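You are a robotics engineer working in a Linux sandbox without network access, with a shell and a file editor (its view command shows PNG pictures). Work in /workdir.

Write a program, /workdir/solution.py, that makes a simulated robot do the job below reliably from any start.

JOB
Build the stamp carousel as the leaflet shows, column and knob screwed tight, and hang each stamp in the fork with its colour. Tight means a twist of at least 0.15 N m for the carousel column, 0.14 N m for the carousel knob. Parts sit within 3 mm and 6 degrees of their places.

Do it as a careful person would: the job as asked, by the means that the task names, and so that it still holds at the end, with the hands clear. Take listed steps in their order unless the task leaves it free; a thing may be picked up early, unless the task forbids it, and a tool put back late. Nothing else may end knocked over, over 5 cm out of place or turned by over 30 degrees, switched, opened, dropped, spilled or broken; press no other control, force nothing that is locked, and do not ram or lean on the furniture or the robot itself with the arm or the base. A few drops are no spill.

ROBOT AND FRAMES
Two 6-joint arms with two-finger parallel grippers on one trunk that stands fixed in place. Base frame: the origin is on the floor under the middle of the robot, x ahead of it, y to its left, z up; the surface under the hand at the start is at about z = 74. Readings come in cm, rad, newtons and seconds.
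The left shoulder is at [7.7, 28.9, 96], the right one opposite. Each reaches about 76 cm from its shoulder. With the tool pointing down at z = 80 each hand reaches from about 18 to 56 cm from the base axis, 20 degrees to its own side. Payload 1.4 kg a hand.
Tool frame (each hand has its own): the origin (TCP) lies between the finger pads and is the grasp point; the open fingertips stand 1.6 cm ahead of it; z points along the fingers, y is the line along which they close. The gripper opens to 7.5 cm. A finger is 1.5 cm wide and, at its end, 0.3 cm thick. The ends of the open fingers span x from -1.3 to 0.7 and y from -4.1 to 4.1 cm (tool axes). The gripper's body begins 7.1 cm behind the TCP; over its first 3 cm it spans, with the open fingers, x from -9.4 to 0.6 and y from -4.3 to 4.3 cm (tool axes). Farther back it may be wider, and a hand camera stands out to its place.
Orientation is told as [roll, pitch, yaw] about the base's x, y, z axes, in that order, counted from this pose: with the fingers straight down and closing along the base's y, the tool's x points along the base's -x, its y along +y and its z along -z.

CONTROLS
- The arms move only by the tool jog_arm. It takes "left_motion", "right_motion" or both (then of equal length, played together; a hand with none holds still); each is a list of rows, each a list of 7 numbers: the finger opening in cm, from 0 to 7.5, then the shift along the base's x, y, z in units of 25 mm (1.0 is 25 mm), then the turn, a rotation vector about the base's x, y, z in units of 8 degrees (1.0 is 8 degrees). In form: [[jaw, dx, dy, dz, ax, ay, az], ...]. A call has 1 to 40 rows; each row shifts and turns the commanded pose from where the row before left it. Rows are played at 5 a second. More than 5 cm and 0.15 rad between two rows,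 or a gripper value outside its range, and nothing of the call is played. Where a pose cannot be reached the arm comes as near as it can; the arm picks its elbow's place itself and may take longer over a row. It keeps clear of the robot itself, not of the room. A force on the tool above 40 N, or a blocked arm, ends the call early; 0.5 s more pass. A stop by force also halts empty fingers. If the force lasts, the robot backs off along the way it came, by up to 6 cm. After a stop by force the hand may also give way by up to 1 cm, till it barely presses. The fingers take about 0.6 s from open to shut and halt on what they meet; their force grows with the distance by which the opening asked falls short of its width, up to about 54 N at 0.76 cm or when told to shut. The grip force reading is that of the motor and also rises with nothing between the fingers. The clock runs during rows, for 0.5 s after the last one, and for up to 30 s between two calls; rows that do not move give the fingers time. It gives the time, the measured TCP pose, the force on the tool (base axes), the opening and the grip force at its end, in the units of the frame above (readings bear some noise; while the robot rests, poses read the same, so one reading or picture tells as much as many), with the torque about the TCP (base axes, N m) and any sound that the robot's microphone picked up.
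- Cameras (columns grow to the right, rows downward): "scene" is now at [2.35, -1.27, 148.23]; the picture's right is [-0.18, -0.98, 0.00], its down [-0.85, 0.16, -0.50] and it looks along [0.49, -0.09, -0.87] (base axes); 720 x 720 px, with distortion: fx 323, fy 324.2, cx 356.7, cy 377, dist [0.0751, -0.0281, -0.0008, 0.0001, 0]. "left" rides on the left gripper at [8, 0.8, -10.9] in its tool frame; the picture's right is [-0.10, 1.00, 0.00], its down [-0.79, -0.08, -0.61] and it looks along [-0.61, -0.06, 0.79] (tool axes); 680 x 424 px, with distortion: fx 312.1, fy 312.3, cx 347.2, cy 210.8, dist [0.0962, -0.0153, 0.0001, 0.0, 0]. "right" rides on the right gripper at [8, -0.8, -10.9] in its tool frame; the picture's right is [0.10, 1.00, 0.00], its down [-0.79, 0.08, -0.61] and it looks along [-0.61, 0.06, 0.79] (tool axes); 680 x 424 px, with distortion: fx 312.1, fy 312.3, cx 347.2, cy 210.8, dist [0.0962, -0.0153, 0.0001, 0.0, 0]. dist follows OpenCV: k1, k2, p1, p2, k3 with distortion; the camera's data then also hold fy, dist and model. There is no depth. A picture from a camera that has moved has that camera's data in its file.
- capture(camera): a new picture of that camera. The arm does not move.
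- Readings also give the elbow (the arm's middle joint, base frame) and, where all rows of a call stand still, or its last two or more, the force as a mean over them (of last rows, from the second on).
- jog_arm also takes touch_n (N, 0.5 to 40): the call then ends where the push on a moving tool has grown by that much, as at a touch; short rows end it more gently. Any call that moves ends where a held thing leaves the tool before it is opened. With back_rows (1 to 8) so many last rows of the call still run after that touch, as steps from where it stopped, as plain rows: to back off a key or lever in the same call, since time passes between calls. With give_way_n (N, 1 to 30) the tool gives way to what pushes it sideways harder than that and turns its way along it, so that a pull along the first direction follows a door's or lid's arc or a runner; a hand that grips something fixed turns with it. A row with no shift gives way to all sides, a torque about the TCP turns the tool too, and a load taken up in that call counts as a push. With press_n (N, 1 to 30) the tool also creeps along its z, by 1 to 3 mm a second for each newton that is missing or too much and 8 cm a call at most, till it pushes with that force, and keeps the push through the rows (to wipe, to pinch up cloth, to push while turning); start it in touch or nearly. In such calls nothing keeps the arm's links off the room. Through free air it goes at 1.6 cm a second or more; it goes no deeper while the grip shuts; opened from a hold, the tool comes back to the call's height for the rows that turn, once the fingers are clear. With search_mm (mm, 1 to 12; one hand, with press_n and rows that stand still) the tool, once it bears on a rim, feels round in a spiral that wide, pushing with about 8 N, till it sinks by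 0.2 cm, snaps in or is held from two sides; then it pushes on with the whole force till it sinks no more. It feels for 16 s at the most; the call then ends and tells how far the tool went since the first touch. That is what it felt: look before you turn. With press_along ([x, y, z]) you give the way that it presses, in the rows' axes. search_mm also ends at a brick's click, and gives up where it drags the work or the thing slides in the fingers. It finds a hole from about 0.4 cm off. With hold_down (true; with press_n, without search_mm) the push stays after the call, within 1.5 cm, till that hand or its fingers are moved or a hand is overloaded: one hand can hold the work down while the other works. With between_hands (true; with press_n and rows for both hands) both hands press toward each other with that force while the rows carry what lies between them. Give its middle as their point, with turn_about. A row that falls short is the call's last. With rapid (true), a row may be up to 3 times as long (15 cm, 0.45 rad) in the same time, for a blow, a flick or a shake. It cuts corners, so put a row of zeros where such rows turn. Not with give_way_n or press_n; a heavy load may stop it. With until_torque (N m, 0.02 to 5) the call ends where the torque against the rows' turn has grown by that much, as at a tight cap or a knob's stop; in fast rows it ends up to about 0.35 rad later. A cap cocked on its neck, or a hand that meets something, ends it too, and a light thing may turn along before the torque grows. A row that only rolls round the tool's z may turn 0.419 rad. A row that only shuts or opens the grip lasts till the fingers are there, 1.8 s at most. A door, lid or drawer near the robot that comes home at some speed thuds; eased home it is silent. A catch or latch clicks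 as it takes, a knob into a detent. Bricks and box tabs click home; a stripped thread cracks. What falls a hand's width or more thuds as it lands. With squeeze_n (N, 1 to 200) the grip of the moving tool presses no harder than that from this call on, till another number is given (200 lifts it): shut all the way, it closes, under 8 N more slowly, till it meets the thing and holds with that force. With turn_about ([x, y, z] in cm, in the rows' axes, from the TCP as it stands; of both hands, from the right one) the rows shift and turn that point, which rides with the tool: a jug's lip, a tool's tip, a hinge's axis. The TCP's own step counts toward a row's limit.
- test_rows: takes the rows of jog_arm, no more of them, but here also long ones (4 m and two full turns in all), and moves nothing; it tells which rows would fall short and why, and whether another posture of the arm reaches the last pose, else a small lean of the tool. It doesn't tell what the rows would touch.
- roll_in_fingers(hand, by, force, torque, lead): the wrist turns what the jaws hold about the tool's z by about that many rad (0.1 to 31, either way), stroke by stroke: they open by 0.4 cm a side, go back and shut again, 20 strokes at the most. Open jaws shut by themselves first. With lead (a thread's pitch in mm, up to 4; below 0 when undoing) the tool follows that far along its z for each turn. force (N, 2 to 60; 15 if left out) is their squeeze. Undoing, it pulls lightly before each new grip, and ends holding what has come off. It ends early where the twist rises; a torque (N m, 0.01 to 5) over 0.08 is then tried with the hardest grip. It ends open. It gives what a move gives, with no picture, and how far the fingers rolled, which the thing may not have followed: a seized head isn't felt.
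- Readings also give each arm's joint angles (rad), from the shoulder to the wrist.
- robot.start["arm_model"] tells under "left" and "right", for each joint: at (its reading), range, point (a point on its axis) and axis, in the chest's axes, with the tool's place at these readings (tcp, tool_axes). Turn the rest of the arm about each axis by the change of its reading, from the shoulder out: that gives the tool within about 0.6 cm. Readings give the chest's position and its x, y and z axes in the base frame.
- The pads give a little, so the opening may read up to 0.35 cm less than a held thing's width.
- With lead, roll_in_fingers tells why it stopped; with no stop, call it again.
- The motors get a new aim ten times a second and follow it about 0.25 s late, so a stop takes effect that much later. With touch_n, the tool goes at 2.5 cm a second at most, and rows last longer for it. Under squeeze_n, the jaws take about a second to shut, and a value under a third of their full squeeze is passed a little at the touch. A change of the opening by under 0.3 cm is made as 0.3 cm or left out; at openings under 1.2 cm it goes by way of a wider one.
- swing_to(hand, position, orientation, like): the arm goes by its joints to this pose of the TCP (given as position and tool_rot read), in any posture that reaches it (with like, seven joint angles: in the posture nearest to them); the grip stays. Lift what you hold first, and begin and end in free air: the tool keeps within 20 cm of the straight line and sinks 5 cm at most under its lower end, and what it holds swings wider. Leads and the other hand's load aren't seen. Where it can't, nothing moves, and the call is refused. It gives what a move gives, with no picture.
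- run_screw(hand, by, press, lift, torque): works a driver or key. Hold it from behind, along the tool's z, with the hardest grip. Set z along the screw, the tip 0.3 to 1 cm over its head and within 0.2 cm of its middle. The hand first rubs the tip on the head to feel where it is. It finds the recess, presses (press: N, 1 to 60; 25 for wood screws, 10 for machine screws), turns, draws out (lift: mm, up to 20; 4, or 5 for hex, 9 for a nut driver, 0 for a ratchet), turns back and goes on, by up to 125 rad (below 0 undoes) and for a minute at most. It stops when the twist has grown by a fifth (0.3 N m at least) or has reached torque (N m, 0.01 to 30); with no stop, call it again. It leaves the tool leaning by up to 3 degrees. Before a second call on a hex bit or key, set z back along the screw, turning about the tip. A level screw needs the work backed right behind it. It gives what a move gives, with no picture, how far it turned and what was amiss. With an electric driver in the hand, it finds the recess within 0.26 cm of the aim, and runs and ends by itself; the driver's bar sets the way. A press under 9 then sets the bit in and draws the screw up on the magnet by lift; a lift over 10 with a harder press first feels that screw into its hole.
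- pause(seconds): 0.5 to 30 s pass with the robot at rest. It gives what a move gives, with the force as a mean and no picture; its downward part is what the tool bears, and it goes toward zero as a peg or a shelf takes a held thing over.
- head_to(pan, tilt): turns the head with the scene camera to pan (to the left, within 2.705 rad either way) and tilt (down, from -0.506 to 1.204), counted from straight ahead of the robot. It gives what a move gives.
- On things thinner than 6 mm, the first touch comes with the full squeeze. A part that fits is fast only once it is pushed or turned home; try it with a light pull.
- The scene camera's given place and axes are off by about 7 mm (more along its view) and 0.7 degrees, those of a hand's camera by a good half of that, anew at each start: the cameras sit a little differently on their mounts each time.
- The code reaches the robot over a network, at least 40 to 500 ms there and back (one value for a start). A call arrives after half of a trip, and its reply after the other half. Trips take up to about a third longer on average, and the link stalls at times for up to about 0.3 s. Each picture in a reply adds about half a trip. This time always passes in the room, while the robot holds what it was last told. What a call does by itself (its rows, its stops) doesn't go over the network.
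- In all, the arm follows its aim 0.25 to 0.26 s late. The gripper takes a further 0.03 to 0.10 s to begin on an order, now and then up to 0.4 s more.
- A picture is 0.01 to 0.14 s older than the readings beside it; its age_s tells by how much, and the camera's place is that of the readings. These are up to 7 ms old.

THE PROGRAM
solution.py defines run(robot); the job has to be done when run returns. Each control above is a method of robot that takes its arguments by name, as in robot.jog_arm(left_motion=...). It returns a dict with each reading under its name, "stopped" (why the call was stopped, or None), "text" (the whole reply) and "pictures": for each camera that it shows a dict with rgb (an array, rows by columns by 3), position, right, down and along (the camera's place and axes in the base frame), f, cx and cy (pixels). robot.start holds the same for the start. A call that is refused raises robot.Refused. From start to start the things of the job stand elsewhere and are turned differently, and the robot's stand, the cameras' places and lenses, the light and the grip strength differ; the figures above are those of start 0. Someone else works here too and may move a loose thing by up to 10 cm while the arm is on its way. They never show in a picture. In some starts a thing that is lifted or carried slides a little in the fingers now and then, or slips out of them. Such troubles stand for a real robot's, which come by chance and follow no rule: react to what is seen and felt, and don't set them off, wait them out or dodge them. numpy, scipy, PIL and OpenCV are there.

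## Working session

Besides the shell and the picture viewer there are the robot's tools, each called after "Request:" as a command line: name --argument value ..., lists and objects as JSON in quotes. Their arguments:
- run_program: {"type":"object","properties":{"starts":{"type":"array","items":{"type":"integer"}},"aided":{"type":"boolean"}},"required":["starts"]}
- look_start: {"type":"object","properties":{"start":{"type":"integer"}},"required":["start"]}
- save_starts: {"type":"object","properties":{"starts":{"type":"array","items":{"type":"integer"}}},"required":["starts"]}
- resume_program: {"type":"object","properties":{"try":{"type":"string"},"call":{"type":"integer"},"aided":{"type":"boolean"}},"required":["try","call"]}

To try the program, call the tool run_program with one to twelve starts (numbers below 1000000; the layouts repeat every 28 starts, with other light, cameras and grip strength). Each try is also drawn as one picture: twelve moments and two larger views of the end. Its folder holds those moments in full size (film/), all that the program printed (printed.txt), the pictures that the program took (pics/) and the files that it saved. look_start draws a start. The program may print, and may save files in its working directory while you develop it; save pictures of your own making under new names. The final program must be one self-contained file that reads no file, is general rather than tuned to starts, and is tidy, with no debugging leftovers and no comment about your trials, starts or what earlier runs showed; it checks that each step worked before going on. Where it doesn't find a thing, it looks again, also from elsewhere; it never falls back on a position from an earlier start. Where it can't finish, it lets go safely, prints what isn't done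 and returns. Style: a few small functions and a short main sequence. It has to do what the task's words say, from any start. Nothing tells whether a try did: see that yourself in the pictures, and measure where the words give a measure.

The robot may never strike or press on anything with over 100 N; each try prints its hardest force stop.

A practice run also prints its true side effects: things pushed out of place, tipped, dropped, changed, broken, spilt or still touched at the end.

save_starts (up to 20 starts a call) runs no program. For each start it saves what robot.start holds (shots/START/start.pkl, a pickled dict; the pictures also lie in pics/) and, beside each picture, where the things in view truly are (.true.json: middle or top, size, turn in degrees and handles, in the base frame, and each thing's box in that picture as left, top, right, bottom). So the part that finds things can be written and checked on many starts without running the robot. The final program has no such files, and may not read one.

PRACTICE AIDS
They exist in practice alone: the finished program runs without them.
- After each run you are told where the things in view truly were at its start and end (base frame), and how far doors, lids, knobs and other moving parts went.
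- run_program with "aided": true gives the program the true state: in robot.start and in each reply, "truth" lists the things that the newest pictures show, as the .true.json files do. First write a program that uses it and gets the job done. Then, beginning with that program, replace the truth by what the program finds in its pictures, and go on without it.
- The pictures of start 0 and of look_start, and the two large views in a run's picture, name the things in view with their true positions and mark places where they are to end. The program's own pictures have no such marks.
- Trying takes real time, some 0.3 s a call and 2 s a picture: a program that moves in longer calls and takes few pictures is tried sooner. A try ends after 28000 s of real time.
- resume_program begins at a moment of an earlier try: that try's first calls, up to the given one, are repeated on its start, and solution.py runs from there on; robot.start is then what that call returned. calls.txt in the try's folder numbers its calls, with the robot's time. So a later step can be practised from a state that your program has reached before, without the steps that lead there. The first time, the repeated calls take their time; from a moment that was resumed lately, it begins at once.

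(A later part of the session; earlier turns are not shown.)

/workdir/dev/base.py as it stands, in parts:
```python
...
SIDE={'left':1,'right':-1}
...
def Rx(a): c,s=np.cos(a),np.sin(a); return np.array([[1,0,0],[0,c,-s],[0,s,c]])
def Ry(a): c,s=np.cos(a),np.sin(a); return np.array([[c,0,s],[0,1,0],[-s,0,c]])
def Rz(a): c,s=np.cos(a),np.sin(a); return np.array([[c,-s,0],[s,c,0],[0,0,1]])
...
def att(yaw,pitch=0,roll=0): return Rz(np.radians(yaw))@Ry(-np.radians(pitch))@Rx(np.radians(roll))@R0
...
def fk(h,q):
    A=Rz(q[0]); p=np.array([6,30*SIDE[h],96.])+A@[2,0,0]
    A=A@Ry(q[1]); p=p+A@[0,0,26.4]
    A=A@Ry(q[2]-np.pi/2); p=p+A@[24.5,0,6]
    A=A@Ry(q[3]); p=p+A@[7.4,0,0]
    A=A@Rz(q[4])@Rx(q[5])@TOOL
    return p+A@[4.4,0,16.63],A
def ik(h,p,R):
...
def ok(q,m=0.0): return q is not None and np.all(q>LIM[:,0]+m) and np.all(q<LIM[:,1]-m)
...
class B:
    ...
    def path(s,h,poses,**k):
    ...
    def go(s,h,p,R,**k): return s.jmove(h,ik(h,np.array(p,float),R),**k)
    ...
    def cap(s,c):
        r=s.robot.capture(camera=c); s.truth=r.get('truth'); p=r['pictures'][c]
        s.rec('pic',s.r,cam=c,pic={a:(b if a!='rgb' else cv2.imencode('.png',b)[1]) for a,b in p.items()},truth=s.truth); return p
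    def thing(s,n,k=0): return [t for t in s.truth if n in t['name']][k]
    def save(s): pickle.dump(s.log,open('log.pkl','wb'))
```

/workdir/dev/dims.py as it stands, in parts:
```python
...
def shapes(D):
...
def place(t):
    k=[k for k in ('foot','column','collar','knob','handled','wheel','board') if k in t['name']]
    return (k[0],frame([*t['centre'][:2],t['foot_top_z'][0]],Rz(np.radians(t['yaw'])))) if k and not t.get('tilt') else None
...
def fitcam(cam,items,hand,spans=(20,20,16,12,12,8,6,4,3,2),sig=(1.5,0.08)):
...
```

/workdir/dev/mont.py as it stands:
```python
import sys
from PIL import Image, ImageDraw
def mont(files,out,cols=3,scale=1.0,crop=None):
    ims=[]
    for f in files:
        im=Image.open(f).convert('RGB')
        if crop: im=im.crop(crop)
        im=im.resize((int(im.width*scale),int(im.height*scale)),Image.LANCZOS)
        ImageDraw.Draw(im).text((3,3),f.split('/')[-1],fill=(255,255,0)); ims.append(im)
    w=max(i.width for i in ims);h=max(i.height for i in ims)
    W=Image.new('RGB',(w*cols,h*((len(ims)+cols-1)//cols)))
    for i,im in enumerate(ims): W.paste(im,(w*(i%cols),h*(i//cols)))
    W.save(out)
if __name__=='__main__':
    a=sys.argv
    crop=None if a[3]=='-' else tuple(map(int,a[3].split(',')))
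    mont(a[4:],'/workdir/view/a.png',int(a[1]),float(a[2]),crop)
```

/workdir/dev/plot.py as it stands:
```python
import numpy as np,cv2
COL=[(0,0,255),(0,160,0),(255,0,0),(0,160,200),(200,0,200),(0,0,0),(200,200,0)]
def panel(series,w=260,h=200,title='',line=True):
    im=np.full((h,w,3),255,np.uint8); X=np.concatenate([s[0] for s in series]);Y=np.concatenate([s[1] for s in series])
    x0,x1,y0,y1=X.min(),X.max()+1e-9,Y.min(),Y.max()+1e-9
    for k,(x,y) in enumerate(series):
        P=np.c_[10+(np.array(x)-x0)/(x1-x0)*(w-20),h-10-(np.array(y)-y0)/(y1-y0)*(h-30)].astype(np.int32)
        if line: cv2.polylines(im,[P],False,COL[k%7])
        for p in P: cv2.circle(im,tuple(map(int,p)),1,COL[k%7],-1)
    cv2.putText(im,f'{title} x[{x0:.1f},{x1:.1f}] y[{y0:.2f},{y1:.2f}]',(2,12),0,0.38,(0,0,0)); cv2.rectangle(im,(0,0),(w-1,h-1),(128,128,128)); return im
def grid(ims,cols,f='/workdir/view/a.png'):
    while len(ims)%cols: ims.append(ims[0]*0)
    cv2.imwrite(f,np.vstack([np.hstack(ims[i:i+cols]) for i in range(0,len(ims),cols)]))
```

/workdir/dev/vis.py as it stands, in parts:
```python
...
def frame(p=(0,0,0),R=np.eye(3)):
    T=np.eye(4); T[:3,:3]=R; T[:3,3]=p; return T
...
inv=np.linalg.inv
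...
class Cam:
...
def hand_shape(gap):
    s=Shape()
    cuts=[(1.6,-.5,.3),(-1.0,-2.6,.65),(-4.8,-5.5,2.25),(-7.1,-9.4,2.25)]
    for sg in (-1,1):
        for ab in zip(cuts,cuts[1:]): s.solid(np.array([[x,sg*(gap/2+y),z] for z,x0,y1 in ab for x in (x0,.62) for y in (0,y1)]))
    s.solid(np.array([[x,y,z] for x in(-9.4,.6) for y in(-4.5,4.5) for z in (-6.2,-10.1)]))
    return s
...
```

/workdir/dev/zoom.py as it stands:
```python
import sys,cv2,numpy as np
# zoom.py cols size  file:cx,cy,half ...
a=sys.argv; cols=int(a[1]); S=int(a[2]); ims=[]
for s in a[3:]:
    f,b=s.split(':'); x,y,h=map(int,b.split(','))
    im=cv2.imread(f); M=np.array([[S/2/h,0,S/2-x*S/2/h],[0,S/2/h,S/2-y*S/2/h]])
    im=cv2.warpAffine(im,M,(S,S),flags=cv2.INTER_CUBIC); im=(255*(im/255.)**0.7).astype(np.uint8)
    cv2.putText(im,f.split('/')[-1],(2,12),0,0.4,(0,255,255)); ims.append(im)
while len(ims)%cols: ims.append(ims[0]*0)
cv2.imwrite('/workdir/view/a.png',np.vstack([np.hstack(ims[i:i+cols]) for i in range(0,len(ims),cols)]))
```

View /workdir/view/a.png

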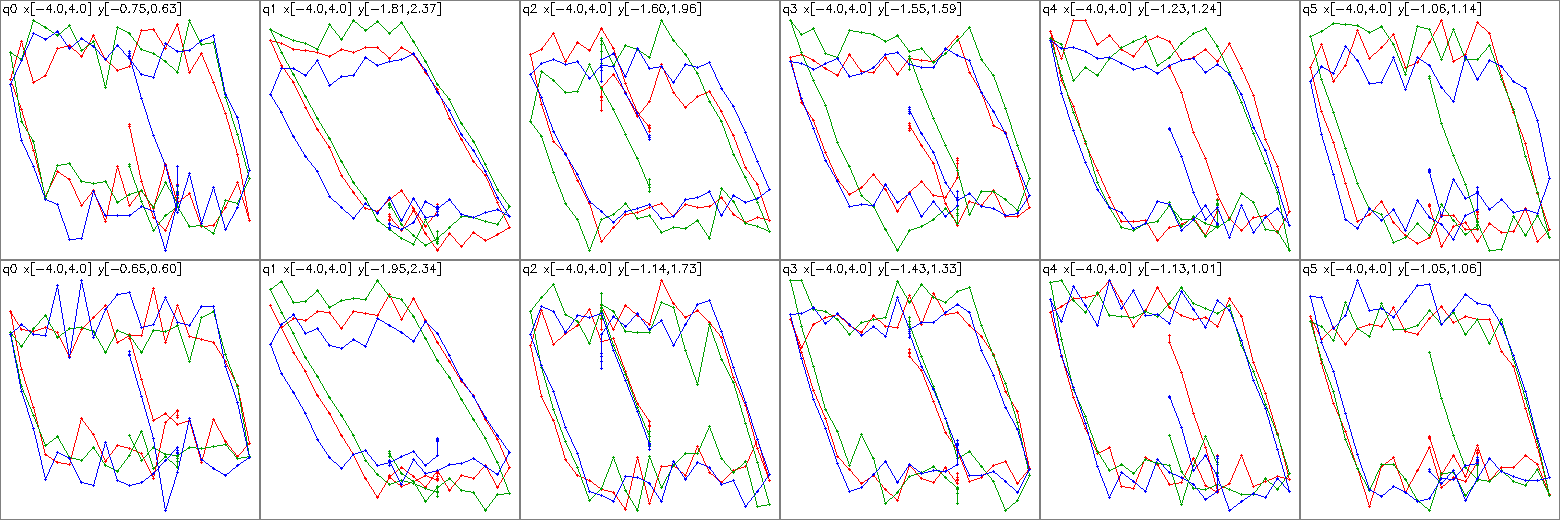

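```bash
cd /workdir
cat > dev/kp.py <<'E'
from vis import *; import glob
def jac(h,q):
    p,R=fk(h,q); return np.stack([np.r_[(a-p)/100,Rot.from_matrix(B@R.T).as_rotvec()]/1e-5 for a,B in (fk(h,q+1e-5*e) for e in np.eye(6))],1)
for f in sorted(glob.glob('/workdir/runs/*/fr.pkl')):
    for h,rec in zip(('right','right','left'),pickle.load(open(f,'rb'))):
        tau=np.array([jac(h,r[2]).T@np.r_[r[3],r[4]] for r in rec]); e=np.array([r[2]-r[1] for r in rec])
        c=np.array([np.polyfit(e[:,j],tau[:,j],1) for j in range(6)]); print(c[:,0].round(1),np.degrees(-c[:,1]/c[:,0]).round(2),(tau-e*c[:,0]-c[:,1]).std(0).round(2))
E
cd dev; python3 kp.py; cd ..
cat dev/base.py > solution.py; cat >> solution.py <<'E'
def run(robot):
    b=B(robot); t0=time.time(); rng=np.random.default_rng(1)
    c=np.array(b.thing('foot')['centre']); pickle.dump(b.truth,open('truth.pkl','wb'))
    for h in SIDE: b.go(h,[26,38*SIDE[h],99],att(0))
    for h in SIDE:
        n=0
        while n<24:
            t=c+[rng.uniform(-8,2),rng.uniform(5,28)*SIDE[h],0]
            R=att(rng.uniform(-140,140),rng.uniform(-15,35),rng.uniform(-30,30)*(n%2))
            p=np.array([rng.uniform(25,58),t[1]+rng.uniform(-15,15),rng.uniform(85,100)])
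            cam=p+R@[8,0,-10.9]; v=R.T@(t-cam); v/=np.linalg.norm(v)
            if v@[-.4,0,.92]<0.8 or not ok(ik(h,p,R),0.08): continue
            if min(p[2]-2,cam[2]-3)<(91 if h=='right' else 84) or (h=='left' and min(p[1],cam[1])<c[1]+3): continue
            b.go(h,p,R,still=1); b.cap(h); n+=1
            if n%8==0:
                q=ik(h,p,R)
                for k in range(4):
                    s=rng.choice([-1,1],6); dq=np.radians([.5,1.5,1.1,1,.9,.8])
                    b.path(h,[fk(h,q-s*(dq+0.02))]*3+[fk(h,q),fk(h,q+s*dq/2)]+[fk(h,q+s*dq)]*2+[fk(h,q)]*(k%2)); b.cap(h)
        b.go(h,[26,38*SIDE[h],99],att(0))
    b.save(); print(time.time()-t0)
E
```

```text
[ 17.5 -11.8  55.4 -48.9   7.4   4.8] [ 0.01 -0.02  0.13  0.05  0.25  0.06] [0.19 0.28 0.4  0.28 0.1  0.04]
[ 14.8 -13.2  57.9 -49.4   5.    2.9] [-0.09  0.15  0.    0.24 -0.13  0.05] [0.29 0.46 0.45 0.33 0.1  0.04]
[ 18.6  -8.9  52.  -37.6   9.6   5.5] [-0.03  0.14  0.13  0.13 -0.04  0.02] [0.13 0.22 0.27 0.2  0.1  0.04]
[ 13.8 -10.1  61.6 -46.4   7.6   5.5] [ 0.    0.16  0.21 -0.03  0.    0.05] [0.15 0.29 0.32 0.32 0.07 0.03]
[ 14.4 -14.9  69.7 -51.2   5.2   2.3] [-0.25  0.5   0.12  0.16 -0.3  -0.15] [0.24 0.38 0.46 0.37 0.08 0.02]
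[ 15.7  -8.7  53.8 -36.    9.3   5.3] [-0.01  0.09  0.13  0.03 -0.05  0.1 ] [0.12 0.23 0.27 0.24 0.08 0.03]
```

Request:
run_program --starts '[11,21]' --aided true

```text
start 11: the program crashed; ended at 79 s after 49 calls; force stops 0; side effects: none; picture: runs/006_start11/film.png
truly, at the start (base frame, cm): carousel foot middle [51.0, -4.0, 76.3], turned -90.0 degrees; brass collar middle [57.0, -21.3, 75.2], turned -33.0 degrees; brass collar middle [43.4, -23.6, 75.2], turned 25.0 degrees; red handled stamp middle [28.6, 26.1, 77.2], turned -33.0 degrees; orange handled stamp middle [46.5, -30.5, 77.8], turned -90.0 degrees; yellow handled stamp middle [53.0, 25.5, 77.8], turned -90.0 degrees; green handled stamp middle [29.8, 20.5, 77.2], turned 39.0 degrees; teal handled stamp middle [53.0, 31.0, 77.8], turned -90.0 degrees; blue handled stamp middle [58.6, -13.4, 77.8], turned 160.0 degrees; purple handled stamp middle [46.5, -37.0, 77.8], turned -90.0 degrees; pink handled stamp middle [50.2, -47.0, 77.2], turned -64.0 degrees; carousel wheel middle [51.0, 13.0, 76.5], turned -90.0 degrees; carousel column middle [47.0, -15.5, 81.4], turned -90.0 degrees; carousel knob middle [59.9, -27.1, 75.6], turned 141.0 degrees; stamp board middle [51.0, -4.0, 75.2], turned -90.0 degrees
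truly, at the end (base frame, cm): carousel foot middle [51.0, -4.0, 76.3], turned -90.0 degrees; brass collar middle [57.0, -21.3, 75.2], turned -33.0 degrees; brass collar middle [43.4, -23.6, 75.2], turned 25.0 degrees; red handled stamp middle [28.6, 26.1, 77.2], turned -33.0 degrees; orange handled stamp middle [46.5, -30.5, 77.8], turned -90.0 degrees; yellow handled stamp middle [53.0, 25.5, 77.8], turned -90.0 degrees; green handled stamp middle [29.8, 20.5, 77.2], turned 39.0 degrees; teal handled stamp middle [53.0, 31.0, 77.8], turned -90.0 degrees; blue handled stamp middle [58.6, -13.4, 77.8], turned 160.0 degrees; purple handled stamp middle [46.5, -37.0, 77.8], turned -90.0 degrees; pink handled stamp middle [50.2, -47.0, 77.2], turned -64.0 degrees; carousel wheel middle [51.0, 13.0, 76.5], turned -90.0 degrees; carousel column middle [47.0, -15.5, 81.4], turned -90.0 degrees; carousel knob middle [59.9, -27.1, 75.6], turned 141.0 degrees; stamp board middle [51.0, -4.0, 75.2], turned -90.0 degrees
Traceback (most recent call last):
  File "solution.py", line 89, in run
    b.path(h,[fk(h,q-s*(dq+0.02))]*3+[fk(h,q),fk(h,q+s*dq/2)]+[fk(h,q+s*dq)]*2+[fk(h,q)]*(k%2)); b.cap(h)
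    ~~~~~~^^^^^^^^^^^^^^^^^^^^^^^^^^^^^^^^^^^^^^^^^^^^^^^^^^^^^^^^^^^^^^^^^^^^^^^^^^^^^^^^^^^^^
  File "solution.py", line 45, in path
    s.r=s.robot.jog_arm(**{h+'_motion':rr[i:i+40]},**k)
        ~~~~~~~~~~~~~~~^^^^^^^^^^^^^^^^^^^^^^^^^^^^^^^^
Refused: row 1 steps farther than a row can; nothing moved

start 21: the program crashed; ended at 66 s after 49 calls; force stops 0; side effects: none; picture: runs/006_start21/film.png
truly, at the start (base frame, cm): carousel foot middle [51.0, -4.0, 76.3], turned -90.0 degrees; brass collar middle [54.6, -18.1, 75.2], turned 166.0 degrees; brass collar middle [43.2, -29.0, 75.2], turned -95.0 degrees; red handled stamp middle [42.7, 32.9, 77.8], turned -55.0 degrees; orange handled stamp middle [47.0, -33.7, 77.8], turned 126.0 degrees; yellow handled stamp middle [53.0, 25.5, 77.8], turned -90.0 degrees; green handled stamp middle [36.4, 17.5, 77.2], turned 64.0 degrees; teal handled stamp middle [53.0, 31.0, 77.8], turned -90.0 degrees; blue handled stamp middle [55.2, -28.1, 77.8], turned 89.0 degrees; purple handled stamp middle [46.4, -39.8, 77.8], turned 148.0 degrees; pink handled stamp middle [58.9, -23.2, 77.8], turned 66.0 degrees; carousel wheel middle [51.0, 13.0, 76.5], turned -90.0 degrees; carousel column middle [47.0, -15.5, 81.4], turned -90.0 degrees; carousel knob middle [60.2, -42.1, 75.5], turned 166.0 degrees; stamp board middle [51.0, -4.0, 75.2], turned -90.0 degrees
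truly, at the end (base frame, cm): carousel foot middle [51.0, -4.0, 76.3], turned -90.0 degrees; brass collar middle [54.6, -18.1, 75.2], turned 166.0 degrees; brass collar middle [43.2, -29.0, 75.2], turned -95.0 degrees; red handled stamp middle [42.7, 32.9, 77.8], turned -55.0 degrees; orange handled stamp middle [47.0, -33.7, 77.8], turned 126.0 degrees; yellow handled stamp middle [53.0, 25.5, 77.8], turned -90.0 degrees; green handled stamp middle [36.4, 17.5, 77.2], turned 64.0 degrees; teal handled stamp middle [53.0, 31.0, 77.8], turned -90.0 degrees; blue handled stamp middle [55.2, -28.1, 77.8], turned 89.0 degrees; purple handled stamp middle [46.4, -39.8, 77.8], turned 148.0 degrees; pink handled stamp middle [58.9, -23.2, 77.8], turned 66.0 degrees; carousel wheel middle [51.0, 13.0, 76.5], turned -90.0 degrees; carousel column middle [47.0, -15.5, 81.4], turned -90.0 degrees; carousel knob middle [60.2, -42.1, 75.5], turned 166.0 degrees; stamp board middle [51.0, -4.0, 75.2], turned -90.0 degrees; stamp carousel leaflet middle [76.2, 4.0, 87.3], turned -102.0 degrees
Traceback (most recent call last):
  File "solution.py", line 89, in run
    b.path(h,[fk(h,q-s*(dq+0.02))]*3+[fk(h,q),fk(h,q+s*dq/2)]+[fk(h,q+s*dq)]*2+[fk(h,q)]*(k%2)); b.cap(h)
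    ~~~~~~^^^^^^^^^^^^^^^^^^^^^^^^^^^^^^^^^^^^^^^^^^^^^^^^^^^^^^^^^^^^^^^^^^^^^^^^^^^^^^^^^^^^^
  File "solution.py", line 45, in path
    s.r=s.robot.jog_arm(**{h+'_motion':rr[i:i+40]},**k)
        ~~~~~~~~~~~~~~~^^^^^^^^^^^^^^^^^^^^^^^^^^^^^^^^
Refused: row 1 steps farther than a row can; nothing moved
```

```bash
cd /workdir; sed -i 's/b.path(h,\[fk(h,q-s\*(dq+0.02))\]\*3+\[fk(h,q),/b.path(h,[fk(h,q),fk(h,q-s*dq)]+[fk(h,q-s*(dq+0.02))]*3+[fk(h,q-s*dq),fk(h,q),/' solution.py; grep -n "b.path" solution.py
```

```text
89:                    b.path(h,[fk(h,q),fk(h,q-s*dq)]+[fk(h,q-s*(dq+0.02))]*3+[fk(h,q-s*dq),fk(h,q),fk(h,q+s*dq/2)]+[fk(h,q+s*dq)]*2+[fk(h,q)]*(k%2)); b.cap(h)
```

Request:
run_program --starts '[11,21]' --aided true

```text
start 11: the program ran to its end; ended at 259 s after 148 calls; force stops 0; side effects: none; picture: runs/007_start11/film.png
truly, at the start (base frame, cm): carousel foot middle [51.0, -4.0, 76.3], turned -90.0 degrees; brass collar middle [57.0, -21.3, 75.2], turned -33.0 degrees; brass collar middle [43.4, -23.6, 75.2], turned 25.0 degrees; red handled stamp middle [28.6, 26.1, 77.2], turned -33.0 degrees; orange handled stamp middle [46.5, -30.5, 77.8], turned -90.0 degrees; yellow handled stamp middle [53.0, 25.5, 77.8], turned -90.0 degrees; green handled stamp middle [29.8, 20.5, 77.2], turned 39.0 degrees; teal handled stamp middle [53.0, 31.0, 77.8], turned -90.0 degrees; blue handled stamp middle [58.6, -13.4, 77.8], turned 160.0 degrees; purple handled stamp middle [46.5, -37.0, 77.8], turned -90.0 degrees; pink handled stamp middle [50.2, -47.0, 77.2], turned -64.0 degrees; carousel wheel middle [51.0, 13.0, 76.5], turned -90.0 degrees; carousel column middle [47.0, -15.5, 81.4], turned -90.0 degrees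; carousel knob middle [59.9, -27.1, 75.6], turned 141.0 degrees; stamp board middle [51.0, -4.0, 75.2], turned -90.0 degrees
truly, at the end (base frame, cm): carousel foot middle [51.0, -4.0, 76.3], turned -90.0 degrees; brass collar middle [57.0, -21.3, 75.2], turned -33.0 degrees; brass collar middle [43.4, -23.6, 75.2], turned 25.0 degrees; red handled stamp middle [28.6, 26.1, 77.2], turned -33.0 degrees; orange handled stamp middle [46.5, -30.5, 77.8], turned -90.0 degrees; yellow handled stamp middle [53.0, 25.5, 77.8], turned -90.0 degrees; green handled stamp middle [29.8, 20.5, 77.2], turned 39.0 degrees; teal handled stamp middle [53.0, 31.0, 77.8], turned -90.0 degrees; blue handled stamp middle [58.6, -13.4, 77.8], turned 160.0 degrees; purple handled stamp middle [46.5, -37.0, 77.8], turned -90.0 degrees; pink handled stamp middle [50.2, -47.0, 77.2], turned -64.0 degrees; carousel wheel middle [51.0, 13.0, 76.5], turned -90.0 degrees; carousel column middle [47.0, -15.5, 81.4], turned -90.0 degrees; carousel knob middle [59.9, -27.1, 75.6], turned 141.0 degrees
308.1767039299011

start 21: the program ran to its end; ended at 222 s after 148 calls; force stops 0; side effects: none; picture: runs/007_start21/film.png
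truly, at the start (base frame, cm): carousel foot middle [51.0, -4.0, 76.3], turned -90.0 degrees; brass collar middle [54.6, -18.1, 75.2], turned 166.0 degrees; brass collar middle [43.2, -29.0, 75.2], turned -95.0 degrees; red handled stamp middle [42.7, 32.9, 77.8], turned -55.0 degrees; orange handled stamp middle [47.0, -33.7, 77.8], turned 126.0 degrees; yellow handled stamp middle [53.0, 25.5, 77.8], turned -90.0 degrees; green handled stamp middle [36.4, 17.5, 77.2], turned 64.0 degrees; teal handled stamp middle [53.0, 31.0, 77.8], turned -90.0 degrees; blue handled stamp middle [55.2, -28.1, 77.8], turned 89.0 degrees; purple handled stamp middle [46.4, -39.8, 77.8], turned 148.0 degrees; pink handled stamp middle [58.9, -23.2, 77.8], turned 66.0 degrees; carousel wheel middle [51.0, 13.0, 76.5], turned -90.0 degrees; carousel column middle [47.0, -15.5, 81.4], turned -90.0 degrees; carousel knob middle [60.2, -42.1, 75.5], turned 166.0 degrees; stamp board middle [51.0, -4.0, 75.2], turned -90.0 degrees
truly, at the end (base frame, cm): carousel foot middle [51.0, -4.0, 76.3], turned -90.0 degrees; brass collar middle [54.6, -18.1, 75.2], turned 166.0 degrees; brass collar middle [43.2, -29.0, 75.2], turned -95.0 degrees; red handled stamp middle [42.7, 32.9, 77.8], turned -55.0 degrees; orange handled stamp middle [47.0, -33.7, 77.8], turned 126.0 degrees; yellow handled stamp middle [53.0, 25.5, 77.8], turned -90.0 degrees; green handled stamp middle [36.4, 17.5, 77.2], turned 64.0 degrees; teal handled stamp middle [53.0, 31.0, 77.8], turned -90.0 degrees; blue handled stamp middle [55.2, -28.1, 77.8], turned 89.0 degrees; purple handled stamp middle [46.4, -39.8, 77.8], turned 148.0 degrees; pink handled stamp middle [58.9, -23.2, 77.8], turned 66.0 degrees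; carousel wheel middle [51.0, 13.0, 76.5], turned -90.0 degrees; carousel column middle [47.0, -15.5, 81.4], turned -90.0 degrees; carousel knob middle [60.2, -42.1, 75.5], turned 166.0 degrees
285.22295117378235
```

```bash
cd /workdir/dev; cat > cal4.py <<'E'
from dims import *
import json
MT=pickle.load(open('mounts.pkl','rb')); M=pickle.load(open('mount.pkl','rb')); M={h:frame([8,0.79*SIDE[h],-10.9],M[h][:3,:3]) for h in SIDE}
D=pickle.load(open('D.pkl','rb')); S=shapes(D); out=[]
for run,s in (('004',0),('007',11),('007',21)):
    L=pickle.load(open(f'/workdir/runs/{run}_start{s}/log.pkl','rb'))
    th={}
    for c in ('scene','left','right'):
        for t in json.load(open(f'/workdir/shots/{s}/pics/000_{c}.true.json'))['things']: th[t['name'],tuple(t['centre'])]=t
    TT=[place(t) for t in th.values() if place(t)]; items=[(S[k],T) for k,T in TT]
    for h in SIDE:
        es=[e for e in L if e['kind']=='pic' and e['cam']==h]; cams=[Cam(e['pic']) for e in es]
        for c,e in zip(cams,es):
            Tr=c.T0@inv(M[h]); c.q=ik(h,Tr[:3,3],Tr[:3,:3]); c.hand=(hand_shape(e['r'][h+'_finger_gap']),inv(MT[s,h]))
        off=np.zeros(6)
        for it in range(3):
            ds=[];qs=[]
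            for c in (cams[:8] if it<2 else cams):
                c.T=frame(*fk(h,c.q+off))@MT[s,h]
                n,c.g=fitcam(c,items,c.hand) if it<2 else fitcam(c,items,c.hand,spans=(12,10,8,6,4,4,3,2),sig=(.5,.02))
                Tt=c.T@inv(MT[s,h]); q=ik(h,Tt[:3,3],Tt[:3,:3])
                if q is not None: ds.append(q-c.q); qs.append(c.g)
            off=np.median(np.array(ds)[np.array(qs)>=np.median(qs)],0)
        print(s,h,np.degrees(off),np.round(qs,1))
        for c,e in zip(cams,es): out.append(dict(s=s,h=h,e=e,T=c.T,q=c.q,g=c.g,TT=TT))
pickle.dump(out,open('cal4.pkl','wb'))
E
time python3 cal4.py
```

```text
0 left [-0.366 -0.745  1.024 -1.044  1.213  2.183] [0.9 0.9 0.8 0.7 0.9 0.8 0.9 0.8 0.9 0.9 0.9 0.9]
0 right [-0.038 -0.144  0.389  0.217  0.309 -2.746] [0.9 0.8 0.7 0.7 0.9 0.9 0.8 0.9 0.9 0.7 0.9 0.9 0.9]
11 left [-0.36  -4.842  5.68  -5.866 -2.093 -2.998] [0.9 0.9 0.8 0.1 0.9 0.9 0.9 0.2 0.2 0.2 0.2 0.2 0.9 0.9 0.2 0.2 0.9 0.2 0.9 0.9 0.9 0.9 0.9 0.9 0.9 0.9 0.9 0.9 0.9 0.9 0.9 0.9 0.9 0.4 0.2 0.9]
11 right [ 0.289  0.182 -0.094  0.604  0.008 -2.863] [0.9 0.9 0.8 0.8 0.8 0.8 0.8 0.8 0.9 0.8 0.8 0.9 0.9 0.9 0.8 0.8 0.8 0.9 0.8 0.8 0.8 0.8 0.8 0.8 0.9 0.8 0.8 0.8 0.8 0.8 0.8 0.8 0.8 0.8 0.9 0.8]
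21 left [ 0.735  3.299 -2.839  4.012  0.399  0.481] [0.9 0.9 0.9 0.9 0.9 0.9 0.9 0.9 0.9 0.9 0.9 0.9 0.9 0.9 0.9 0.9 0.9 0.9 0.9 0.9 0.9 0.9 0.9 0.9 0.9 1.  0.2 0.9 0.9 0.9 0.9 0.9 0.9 0.9 0.9 0.9]
21 right [ 0.565  0.959 -0.612  1.219 -1.7   -1.492] [0.9 0.8 0.9 0.9 0.8 0.8 0.9 0.9 0.9 0.9 0.9 0.9 0.9 0.9 0.9 0.9 0.8 0.9 0.9 0.8 0.8 0.8 0.8 0.8 0.9 0.9 0.9 0.8 0.9 0.8 0.8 0.8 0.8 0.8 0.8 0.8]
real	0m44.788s
user	0m45.228s
sys	0m0.512s
```

```bash
cd /workdir/dev; cat > cal5.py <<'E'
from dims import *
MT=pickle.load(open('mounts.pkl','rb')); out=pickle.load(open(sys.argv[1],'rb'))
for s,h in ((11,'left'),(21,'right')):
    print(s,h)
    for o in out:
        if (o['s'],o['h'])==(s,h) and o['g']>0.65:
            Tt=o['T']@inv(MT[s,h]); Tr=frame(*fk(h,o['q'])); q=ik(h,Tt[:3,3],Tt[:3,:3])
            f=lambda v,n=2:' '.join(f'{x:5.{n}f}' for x in v)
            print(f((Tt-Tr)[:3,3]),'|',f(np.degrees(q-o['q']),1) if q is not None else None,'|',f(o['q'],1),'|',f(np.degrees(o['q']-ik(h,*o['e']['cmd'][h])),1))
E
python3 cal5.py cal4.pkl
```

```text
11 left
-0.17 -0.35  0.06 |   0.6  -6.4   9.0  -8.1  -2.2  -2.1 |  -0.2   0.5   1.2   1.4  -0.0  -0.6 |  -0.2  -1.4   1.2  -0.4   0.6   0.4
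-0.34 -0.35  0.66 |   0.9  -5.3   5.0  -5.0  -2.8  -1.7 |  -0.2   0.0   1.9   0.8  -0.0   0.4 |  -0.2   0.9  -0.8   0.9   0.0  -0.6
-0.71 -1.17 -0.11 |  -1.1  -4.8   7.8  -8.5  -1.6  -3.9 |  -0.7   0.7   1.4   1.1  -0.1  -0.9 |  -0.1  -1.1   1.5  -0.9   1.1   0.4
-0.37 -1.14  0.42 |  -1.0  -4.5   5.9  -6.5  -1.9  -3.6 |  -0.5   0.4   1.7   1.1   0.0  -1.6 |  -0.1  -1.0   0.5   1.2  -0.9   0.7
-0.75 -0.65  0.36 |  -0.2  -5.5   7.7  -7.0  -2.3  -2.5 |  -0.5   0.5   1.4   0.9   0.3   0.5 |  -0.4  -0.9   0.6   1.1  -0.9  -0.9
-0.23 -0.94  0.38 |  -0.6  -4.9   7.0  -7.4  -1.7  -3.1 |  -0.4   0.5   1.6   1.0   0.2  -1.3 |  -0.5  -0.9  -1.4  -0.2   0.9   0.5
-0.29 -0.28  0.23 |   1.0  -5.2   6.6  -6.7  -2.7  -1.7 |  -0.2   0.3   1.8   0.9  -0.1   0.4 |  -0.1  -1.8   2.2   0.1  -0.9   0.6
-0.48 -0.50  0.09 |   0.2  -4.5   4.8  -5.3  -2.5  -2.8 |  -0.4   0.2   1.8   1.1   0.1   1.4 |   0.3   1.4  -0.3  -0.6  -1.1  -0.7
-1.37 -1.35  0.07 |  -1.6  -5.4   8.3  -7.9  -1.6  -4.0 |  -0.8   0.5   1.1   1.3   0.0  -0.3 |  -0.4  -1.4   1.1  -0.8  -0.8   0.2
-0.68 -0.65 -0.19 |  -0.2  -5.4   8.0  -7.6  -2.3  -2.9 |  -0.5   0.6   1.3   1.3   0.1   1.0 |  -0.4  -0.9   1.3  -0.8   0.8  -1.0
-0.44 -1.11  0.18 |  -1.1  -3.9   4.6  -4.6  -2.0  -3.9 |  -0.5   0.3   1.7   1.1   0.6  -1.9 |  -0.4   1.6  -1.2   1.2  -1.4   0.6
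-0.44 -1.06  0.23 |  -1.2  -4.1   4.7  -4.6  -1.9  -3.9 |  -0.5   0.2   1.8   1.1   0.7  -1.9 |  -0.6   1.7  -1.1   1.2   0.9   0.3
-0.42 -1.04  0.18 |  -1.1  -4.1   4.8  -4.8  -2.0  -4.0 |  -0.5   0.2   1.8   1.1   0.7  -1.9 |  -0.0   0.7   0.5  -0.3  -0.4  -0.4
-0.44 -1.05  0.22 |  -1.1  -4.2   4.9  -4.8  -1.8  -3.9 |  -0.5   0.2   1.8   1.1   0.7  -1.9 |  -0.5   1.6  -1.4   1.2   1.0  -0.9
-0.44 -1.00  0.20 |  -1.1  -4.2   4.9  -4.7  -1.9  -4.0 |  -0.5   0.2   1.8   1.1   0.7  -1.9 |  -0.0  -0.4   0.3  -0.1  -0.4  -0.1
-0.13 -0.86  0.36 |  -0.4  -5.0   5.0  -5.4  -1.9  -3.1 |  -0.3   0.2   1.8   1.1   0.0  -1.0 |  -0.5   0.9  -0.7  -0.7   1.0  -1.0
 0.09 -0.33  0.70 |   0.2  -4.9   5.6  -6.1  -1.9  -2.4 |  -0.2   0.3   1.6   1.3  -0.3  -1.9 |  -0.2  -0.9   1.2  -0.8   1.1   1.0
-1.03 -1.11 -0.12 |  -1.0  -4.4   5.9  -6.7  -2.0  -4.0 |  -0.8   0.4   1.6   1.1  -0.0   0.3 |   0.1  -1.1  -0.8   0.9  -0.8  -0.8
-0.64 -0.82  0.79 |  -0.8  -3.9   3.1  -3.9  -2.2  -3.3 |  -0.6   0.0   1.8   1.0   0.0   1.9 |  -0.5   0.8  -0.9  -0.8  -0.8  -0.9
-0.51 -0.27  0.83 |   0.8  -5.4   5.8  -5.6  -2.5  -1.7 |  -0.2   0.1   1.7   0.9  -0.2   0.5 |  -0.5  -1.0   1.4   0.7   1.1   0.4
-0.22 -0.16  0.39 |   1.0  -4.8   5.2  -5.6  -2.6  -2.1 |  -0.2   0.2   1.7   1.1  -0.1   1.5 |   0.5  -1.0  -0.6  -1.0  -0.7  -0.7
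-0.91 -1.11  0.29 |  -1.3  -4.7   4.6  -5.2  -1.7  -3.9 |  -0.7   0.0   1.8   1.1  -0.1   0.2 |   0.1   0.7   1.5  -1.2  -0.7   0.7
-0.47 -0.36  0.95 |   0.5  -5.1   5.7  -6.0  -2.2  -2.0 |  -0.2   0.2   2.0   0.4  -0.1   0.1 |   0.2  -1.4  -0.2   0.9   1.0   0.7
-0.55 -0.47  0.88 |   0.4  -5.1   6.0  -6.2  -2.4  -2.1 |  -0.2   0.2   2.0   0.4  -0.2   0.1 |  -0.3  -0.9   1.0   1.2  -0.8  -0.7
-0.45 -0.34  0.92 |   0.6  -5.0   5.8  -6.1  -2.3  -2.0 |  -0.2   0.2   2.1   0.4  -0.2   0.1 |   0.2   0.5   0.5  -0.3  -0.1  -0.1
21 right
-0.06 -0.24 -0.21 |   0.8   1.1  -1.0   1.3  -1.8  -1.3 |   0.8   0.1   1.6   1.4  -0.1   1.5 |   0.4  -0.9   1.2  -0.7   0.7  -0.8
-0.21 -0.21 -0.22 |   0.7   1.0  -1.4   1.7  -1.8  -1.2 |   0.3   0.3   1.5   1.3   0.2   1.1 |   0.0  -1.3   1.8   0.3  -0.8   1.1
-0.32  0.24 -0.09 |   1.1   0.8  -0.8   1.3  -1.2  -1.2 |   0.1   0.3   1.5   1.3  -0.2   1.5 |   0.3   1.0  -0.3  -0.6   0.9  -0.7
-0.17 -0.16 -0.36 |   0.6   0.8  -0.5   1.1  -1.5  -1.4 |  -0.0   0.0   1.9   1.0   0.6  -0.8 |   0.4   0.9  -0.5   0.6  -0.8   1.2
-0.29  0.48 -0.22 |   0.8   0.7  -0.8   1.3  -0.8  -1.6 |  -0.3   0.5   1.2   1.4   0.1   1.8 |   0.2  -1.3   1.3  -0.9   0.6  -1.1
-0.07 -0.05 -0.06 |   1.0   1.0  -1.3   1.3  -1.7  -0.5 |   0.3   0.2   1.8   1.3   0.1   1.1 |  -0.2   0.9  -0.6   0.7   0.5   0.9
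 0.09 -0.51 -0.12 |   0.1   1.1  -1.2   1.7  -1.8  -1.6 |   0.4   0.2   1.5   1.3   0.3  -1.0 |  -0.3  -1.1   1.2   0.4  -0.4   0.8
-0.00 -0.49 -0.61 |   0.5   1.2  -0.4   1.1  -2.0  -1.7 |   0.9   0.1   1.9   0.8  -0.2   1.2 |  -0.1   1.2  -0.7   0.7   0.8  -0.8
-0.16 -0.33 -0.62 |   1.0   1.2  -0.5   1.1  -2.1  -1.6 |   0.9   0.1   1.9   0.8  -0.3   1.2 |   0.5   1.0   1.4  -1.2  -0.6  -0.6
-0.10 -0.39 -0.58 |   0.8   1.1  -0.5   1.1  -2.1  -1.5 |   0.9   0.1   1.9   0.8  -0.3   1.2 |   0.0   0.6   0.3  -0.1   0.1   0.2
 0.05 -0.50 -0.55 |   0.5   1.1  -0.5   1.1  -2.1  -1.6 |   0.9   0.1   1.9   0.8  -0.2   1.2 |  -0.3  -1.1   1.4  -1.1  -0.5  -0.6
-0.10 -0.36 -0.57 |   0.8   1.1  -0.5   1.1  -2.0  -1.6 |   0.9   0.1   1.9   0.8  -0.3   1.2 |   0.2  -0.4   0.4  -0.4  -0.2   0.1
-0.11 -0.37 -0.30 |   0.6   0.9  -0.9   1.6  -1.9  -1.6 |   0.6   0.5   1.2   1.1   0.1  -0.2 |   0.1  -1.4   1.4  -0.9  -0.5   0.9
-0.35  0.34 -0.45 |   1.3   0.4  -0.0   1.2  -1.6  -0.8 |  -0.4  -0.3   2.2   0.6   0.2   0.3 |   0.4   0.4  -0.6   1.0  -0.6  -0.9
-0.18 -0.30 -0.41 |   0.6   0.9  -0.6   1.4  -1.5  -1.6 |   0.5   0.0   2.0   0.5  -0.0   0.1 |  -0.1  -1.1   1.7   0.4   0.8   0.9
 0.11 -0.31  0.03 |   0.5   1.0  -0.7   1.2  -1.8  -1.3 |   0.9   0.3   1.5   1.3  -0.5   0.8 |   0.1  -1.0   1.1  -0.8   0.9  -0.7
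-0.34 -0.26 -0.02 |   0.7   0.1   0.0   1.0  -1.5  -1.3 |   0.1  -0.1   1.9   1.3   0.1  -0.5 |   0.3   0.3  -0.5   0.6  -0.6   1.0
 0.27 -0.40 -0.23 |   0.1   1.6  -2.1   2.2  -2.0  -1.7 |   0.5   0.5   1.3   1.3   0.3  -1.6 |  -0.1  -1.1   1.4  -0.8  -0.6   1.1
-0.24  0.17 -0.09 |   1.3   1.2  -1.1   1.4  -1.4  -0.9 |   0.2   0.1   1.9   1.1  -0.2   1.4 |   0.5   1.2  -0.7   0.8   0.6  -0.8
-0.20 -0.33 -0.32 |   0.6   0.9  -0.6   1.3  -1.7  -1.3 |   0.6   0.1   1.9   0.7  -0.3   0.9 |  -0.2  -1.1   1.5   0.8   0.8   1.0
-0.32 -0.13 -0.43 |   1.0   1.0  -0.5   1.2  -1.7  -1.3 |   0.6   0.1   1.9   0.7  -0.3   0.9 |   0.3   0.9   1.6  -1.3   0.8   0.5
-0.20 -0.30 -0.36 |   0.7   1.0  -0.7   1.3  -1.7  -1.4 |   0.6   0.2   1.9   0.7  -0.3   0.9 |  -0.1   0.2   0.6  -0.3   0.3   0.2
-0.24 -0.15 -0.28 |   1.0   1.0  -0.8   1.4  -1.9  -1.4 |   0.6   0.1   1.9   0.7  -0.3   0.9 |   0.4  -1.4  -0.3  -1.2  -0.6  -0.6
-0.26 -0.17 -0.37 |   0.9   1.0  -0.6   1.3  -1.8  -1.4 |   0.6   0.1   1.9   0.7  -0.3   0.9 |  -0.0  -0.3   0.4  -0.3   0.1   0.1
-0.18  0.19 -0.43 |   0.7   0.6   0.0   0.7  -1.0  -1.1 |  -0.7  -0.1   2.0   1.0   0.5  -1.1 |   0.0   0.7  -0.7  -0.7  -0.8   0.8
-0.25 -0.23 -0.29 |   0.5   0.5  -0.3   1.0  -1.4  -1.5 |  -0.1  -0.0   2.0   1.0   0.6  -0.4 |  -0.2  -1.1   1.7  -0.9  -0.6  -0.9
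-0.19 -0.29  0.08 |   0.5   0.6  -0.9   1.5  -1.4  -1.4 |   0.3   0.5   1.2   1.4   0.0  -0.0 |   0.0  -1.7   1.9  -1.4   0.9  -0.7
-0.29 -0.32 -0.52 |   0.5   2.1  -3.4   3.0  -1.9  -1.5 |   0.5   0.9   0.6   1.4   0.0   1.2 |   0.0  -2.0   1.9  -0.1  -0.5  -1.1
 0.05 -0.62  0.09 |  -0.0   0.7  -0.7   1.4  -1.5  -1.7 |   0.5  -0.0   1.9   1.2   0.0  -0.1 |  -0.3   0.7  -0.4   0.4   0.6   1.0
 0.23 -0.42  0.09 |   0.3   0.8  -0.8   1.3  -1.7  -1.6 |   0.8   0.2   1.7   1.4  -0.0  -0.0 |  -0.0  -0.9   1.4  -1.1   0.8  -0.8
-0.35 -0.12 -0.16 |   0.9   1.0  -1.0   1.6  -1.7  -1.3 |   0.5   0.4   1.4   1.2  -0.2   1.0 |   0.3  -1.3   1.5   0.4   0.7  -1.0
-0.32  0.21 -0.21 |   0.7   0.8  -1.1   1.7  -1.3  -1.0 |  -0.3   0.5   1.4   1.1   0.2   1.0 |  -0.2  -1.5   1.5   0.1  -1.0   0.4
-0.34  0.46 -0.24 |   1.0   0.6  -0.8   1.5  -1.2  -1.1 |  -0.3   0.5   1.4   1.1   0.3   1.0 |   0.4  -1.5   1.7  -1.0  -0.7  -0.7
-0.36  0.33 -0.27 |   0.8   0.7  -0.9   1.6  -1.2  -1.1 |  -0.3   0.5   1.4   1.1   0.3   1.0 |   0.0   0.2   0.7  -0.1   0.1  -0.3
-0.31  0.21 -0.36 |   0.7   0.9  -1.0   1.5  -1.3  -1.0 |  -0.3   0.5   1.4   1.1   0.3   1.0 |  -0.4   1.4   1.5  -1.0  -0.6  -0.7
-0.32  0.30 -0.27 |   0.8   0.8  -1.0   1.6  -1.2  -1.1 |  -0.3   0.5   1.4   1.1   0.3   1.0 |   0.0  -0.1   0.9  -0.6   0.0   0.0
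```

```bash
cd /workdir/dev; cat > cal6.py <<'E'
from dims import *
MT=pickle.load(open('mounts.pkl','rb')); out=pickle.load(open(sys.argv[1],'rb'))
def chain(h,q):
    F=[]; A=Rz(q[0]); p=np.array([6,30*SIDE[h],96.]); F.append((p,A,A[:,2])); p=p+A@[2,0,0]
    A=A@Ry(q[1]); F.append((p,A,A[:,1])); p=p+A@[0,0,26.4]
    A=A@Ry(q[2]-np.pi/2); F.append((p,A,A[:,1])); p=p+A@[24.5,0,6]
    A=A@Ry(q[3]); F.append((p,A,A[:,1])); p=p+A@[7.4,0,0]
    A=A@Rz(q[4]); F.append((p,A,A[:,2])); A=A@Rx(q[5]); F.append((p,A,A[:,0]))
    return F
def regs(o,last):
    h,q=o['h'],o['q']; p,R=fk(h,q); F=chain(h,q); G={}
    rt=lambda a,c: np.r_[np.cross(a,p-c),a*20]; tr=lambda a: np.r_[a,0,0,0]
    J=[rt(a,c) for c,A,a in F]; I=np.eye(3)
    ms=[(1.5,(F[1][0]+F[2][0])/2,1),(1.0,(F[2][0]+F[3][0])/2,2),(.45,(F[3][0]+F[4][0])/2,3),(.4,F[4][0]+R[:,2]*2,4),(.7,F[4][0]+R@[1,0,8],5)]
    e=(q-ik(h,*o['e']['cmd'][h]))/np.radians([.45,1.4,1.1,1,.85,.75])
    for j in range(6):
        G[f'off{j}']=[J[j]]; G[f'scale{j}']=[J[j]*q[j]]; G[f'sin{j}']=[J[j]*np.sin(q[j]),J[j]*np.cos(q[j])]; G[f'sin2{j}']=[J[j]*np.sin(2*q[j]),J[j]*np.cos(2*q[j])]
        tau=sum(m*np.cross(c-F[j][0],[0,0,-.0981])@F[j][2] for m,c,k in ms if k>=j)
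        G[f'sag{j}']=[J[j]*tau]; G[f'gsign{j}']=[J[j]*np.tanh(tau/.1)]; G[f'fric{j}']=[J[j]*np.clip(e[j],-1,1)]; G[f'dir{j}']=[J[j]*np.sign(q[j]-last[j])]
        for k in range(3): G[f'L{j}t{k}']=[tr(F[j][1][:,k])]; G[f'L{j}r{k}']=[rt(F[j][1][:,k],F[j][0])]
    for k in range(3):
        G[f'baset{k}']=[tr(I[k])]; G[f'baser{k}']=[rt(I[k],F[0][0])]; G[f'toolt{k}']=[tr(R[:,k])]; G[f'toolr{k}']=[rt(R[:,k],p)]; G[f'wr{k}']=[rt(I[k],p)]
    return G
sets=[]
for s in (11,21):
    for h in SIDE:
        Y=[];X=[];last=np.zeros(6)
        for o in out:
            if (o['s'],o['h'])!=(s,h): continue
            if o['g']>0.65:
                Tt=o['T']@inv(MT[s,h]); Tr=frame(*fk(h,o['q'])); Y.append(np.r_[(Tt-Tr)[:3,3],20*Rot.from_matrix(Tt[:3,:3]@Tr[:3,:3].T).as_rotvec()]); X.append(regs(o,last))
            last=o['q']
        sets.append((np.concatenate(Y),{k:np.vstack([np.array(x[k]).T for x in X]) for k in X[0]}))
def fit(keys,pr=False):
    r=[]
    for Y,X in sets:
        A=np.hstack([X[k] for k in keys]); c=np.linalg.lstsq(A,Y,rcond=1e-6)[0]; r.append((Y-A@c).reshape(-1,6))
        if pr: print(r[-1].std(0),{k:round(float(v if 't' in k[-2] else np.degrees(v)),2) for k,v in zip([k for k in keys for _ in X[k].T],c)})
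    return np.vstack(r).std()
for name,keys in dict(off=[f'off{j}' for j in range(6)],tool=[f'tool{a}{k}' for a in 'tr' for k in range(3)],base=[f'base{a}{k}' for a in 'tr' for k in range(3)]).items(): print(name,fit(keys))
keys=[f'off{j}' for j in range(5)]+[f'tool{a}{k}' for a in 'tr' for k in range(3)]
print(fit(keys,True))
for it in range(8):
    sc=sorted((fit(keys+[k]),k) for k in sets[0][1] if k not in keys); print([(round(float(a),4),k) for a,k in sc[:5]]); keys.append(sc[0][1])
fit(keys,True)
E
python3 cal6.py cal4.pkl
```

```text
off 0.19377691518247753
tool 0.49086401856765643
base 0.33763721023239496
[0.261 0.314 0.372 0.061 0.087 0.059] {'off0': -0.17, 'off1': -4.08, 'off2': 5.71, 'off3': -6.47, 'off4': -2.23, 'toolt0': 0.15, 'toolt1': -0.13, 'toolt2': -0.47, 'toolr0': 0.03, 'toolr1': -0.32, 'toolr2': -2.67}
[0.099 0.154 0.089 0.065 0.054 0.059] {'off0': -0.02, 'off1': 0.25, 'off2': -0.19, 'off3': 0.51, 'off4': 0.15, 'toolt0': 0.2, 'toolt1': -0.25, 'toolt2': 0.0, 'toolr0': 0.07, 'toolr1': 0.03, 'toolr2': -3.1}
[0.219 0.343 0.325 0.095 0.063 0.063] {'off0': 0.66, 'off1': 2.57, 'off2': -3.28, 'off3': 4.71, 'off4': 0.26, 'toolt0': 0.15, 'toolt1': -0.04, 'toolt2': 0.52, 'toolr0': 0.09, 'toolr1': 0.12, 'toolr2': 0.25}
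[0.101 0.17  0.134 0.119 0.057 0.072] {'off0': 0.43, 'off1': 0.96, 'off2': -1.1, 'off3': 1.62, 'off4': -1.43, 'toolt0': 0.2, 'toolt1': -0.09, 'toolt2': 0.07, 'toolr0': 0.05, 'toolr1': -0.06, 'toolr2': -1.64}
0.17741433278117646
[(0.0878, 'baset0'), (0.1429, 'L0t0'), (0.1523, 'sin0'), (0.1524, 'scale0'), (0.1528, 'sin20')]
[(0.0772, 'baser1'), (0.0774, 'baset1'), (0.0794, 'fric0'), (0.0819, 'wr1'), (0.0833, 'L0t1')]
[(0.0666, 'baset1'), (0.0679, 'fric0'), (0.0729, 'gsign3'), (0.0732, 'L3r2'), (0.0732, 'L0t1')]
[(0.0571, 'fric0'), (0.0623, 'L0r1'), (0.0623, 'L0t2'), (0.0623, 'baset2'), (0.0627, 'dir0')]
[(0.0528, 'L0t2'), (0.0528, 'baset2'), (0.0528, 'L0r1'), (0.053, 'gsign3'), (0.0531, 'fric4')]
[(0.0491, 'fric4'), (0.0497, 'gsign3'), (0.0506, 'dir4'), (0.0507, 'sag3'), (0.0509, 'gsign4')]
[(0.0454, 'gsign3'), (0.0467, 'sag3'), (0.0472, 'sin3'), (0.0472, 'sin23'), (0.0478, 'fric1')]
[(0.0438, 'fric1'), (0.0439, 'gsign4'), (0.0441, 'fric5'), (0.0443, 'dir0'), (0.0444, 'L3t2')]
[0.038 0.043 0.047 0.042 0.05  0.038] {'off0': 0.66, 'off1': 0.85, 'off2': -0.28, 'off3': -4.76, 'off4': -2.71, 'toolt0': 0.19, 'toolt1': -0.14, 'toolt2': -0.16, 'toolr0': 0.12, 'toolr1': -0.18, 'toolr2': -1.99, 'baset0': -2.09, 'baser1': -1.01, 'baset1': 0.5, 'fric0': 0.16, 'L0t2': -0.05, 'fric4': 0.15, 'gsign3': 0.04, 'fric1': -0.06}
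[0.047 0.063 0.042 0.027 0.046 0.042] {'off0': -0.06, 'off1': -0.11, 'off2': 0.3, 'off3': 0.55, 'off4': 0.21, 'toolt0': 0.16, 'toolt1': -0.28, 'toolt2': -0.19, 'toolr0': 0.0, 'toolr1': -0.05, 'toolr2': -3.11, 'baset0': 0.33, 'baser1': -0.2, 'baset1': 0.17, 'fric0': 0.21, 'L0t2': -0.25, 'fric4': 0.19, 'gsign3': 0.19, 'fric1': 0.06}
[0.039 0.045 0.048 0.036 0.041 0.038] {'off0': 0.22, 'off1': 0.72, 'off2': 0.41, 'off3': 3.87, 'off4': 0.09, 'toolt0': 0.17, 'toolt1': 0.02, 'toolt2': -0.14, 'toolr0': -0.04, 'toolr1': 0.12, 'toolr2': -0.29, 'baset0': 1.67, 'baser1': -1.01, 'baset1': -0.17, 'fric0': 0.24, 'L0t2': -0.48, 'fric4': 0.13, 'gsign3': 0.19, 'fric1': 0.08}
[0.048 0.058 0.038 0.037 0.039 0.042] {'off0': 0.39, 'off1': 0.98, 'off2': -0.59, 'off3': 1.77, 'off4': -1.32, 'toolt0': 0.16, 'toolt1': -0.13, 'toolt2': -0.19, 'toolr0': -0.05, 'toolr1': -0.0, 'toolr2': -1.57, 'baset0': 0.41, 'baser1': -0.85, 'baset1': 0.18, 'fric0': 0.24, 'L0t2': -0.43, 'fric4': 0.13, 'gsign3': 0.19, 'fric1': 0.05}
```

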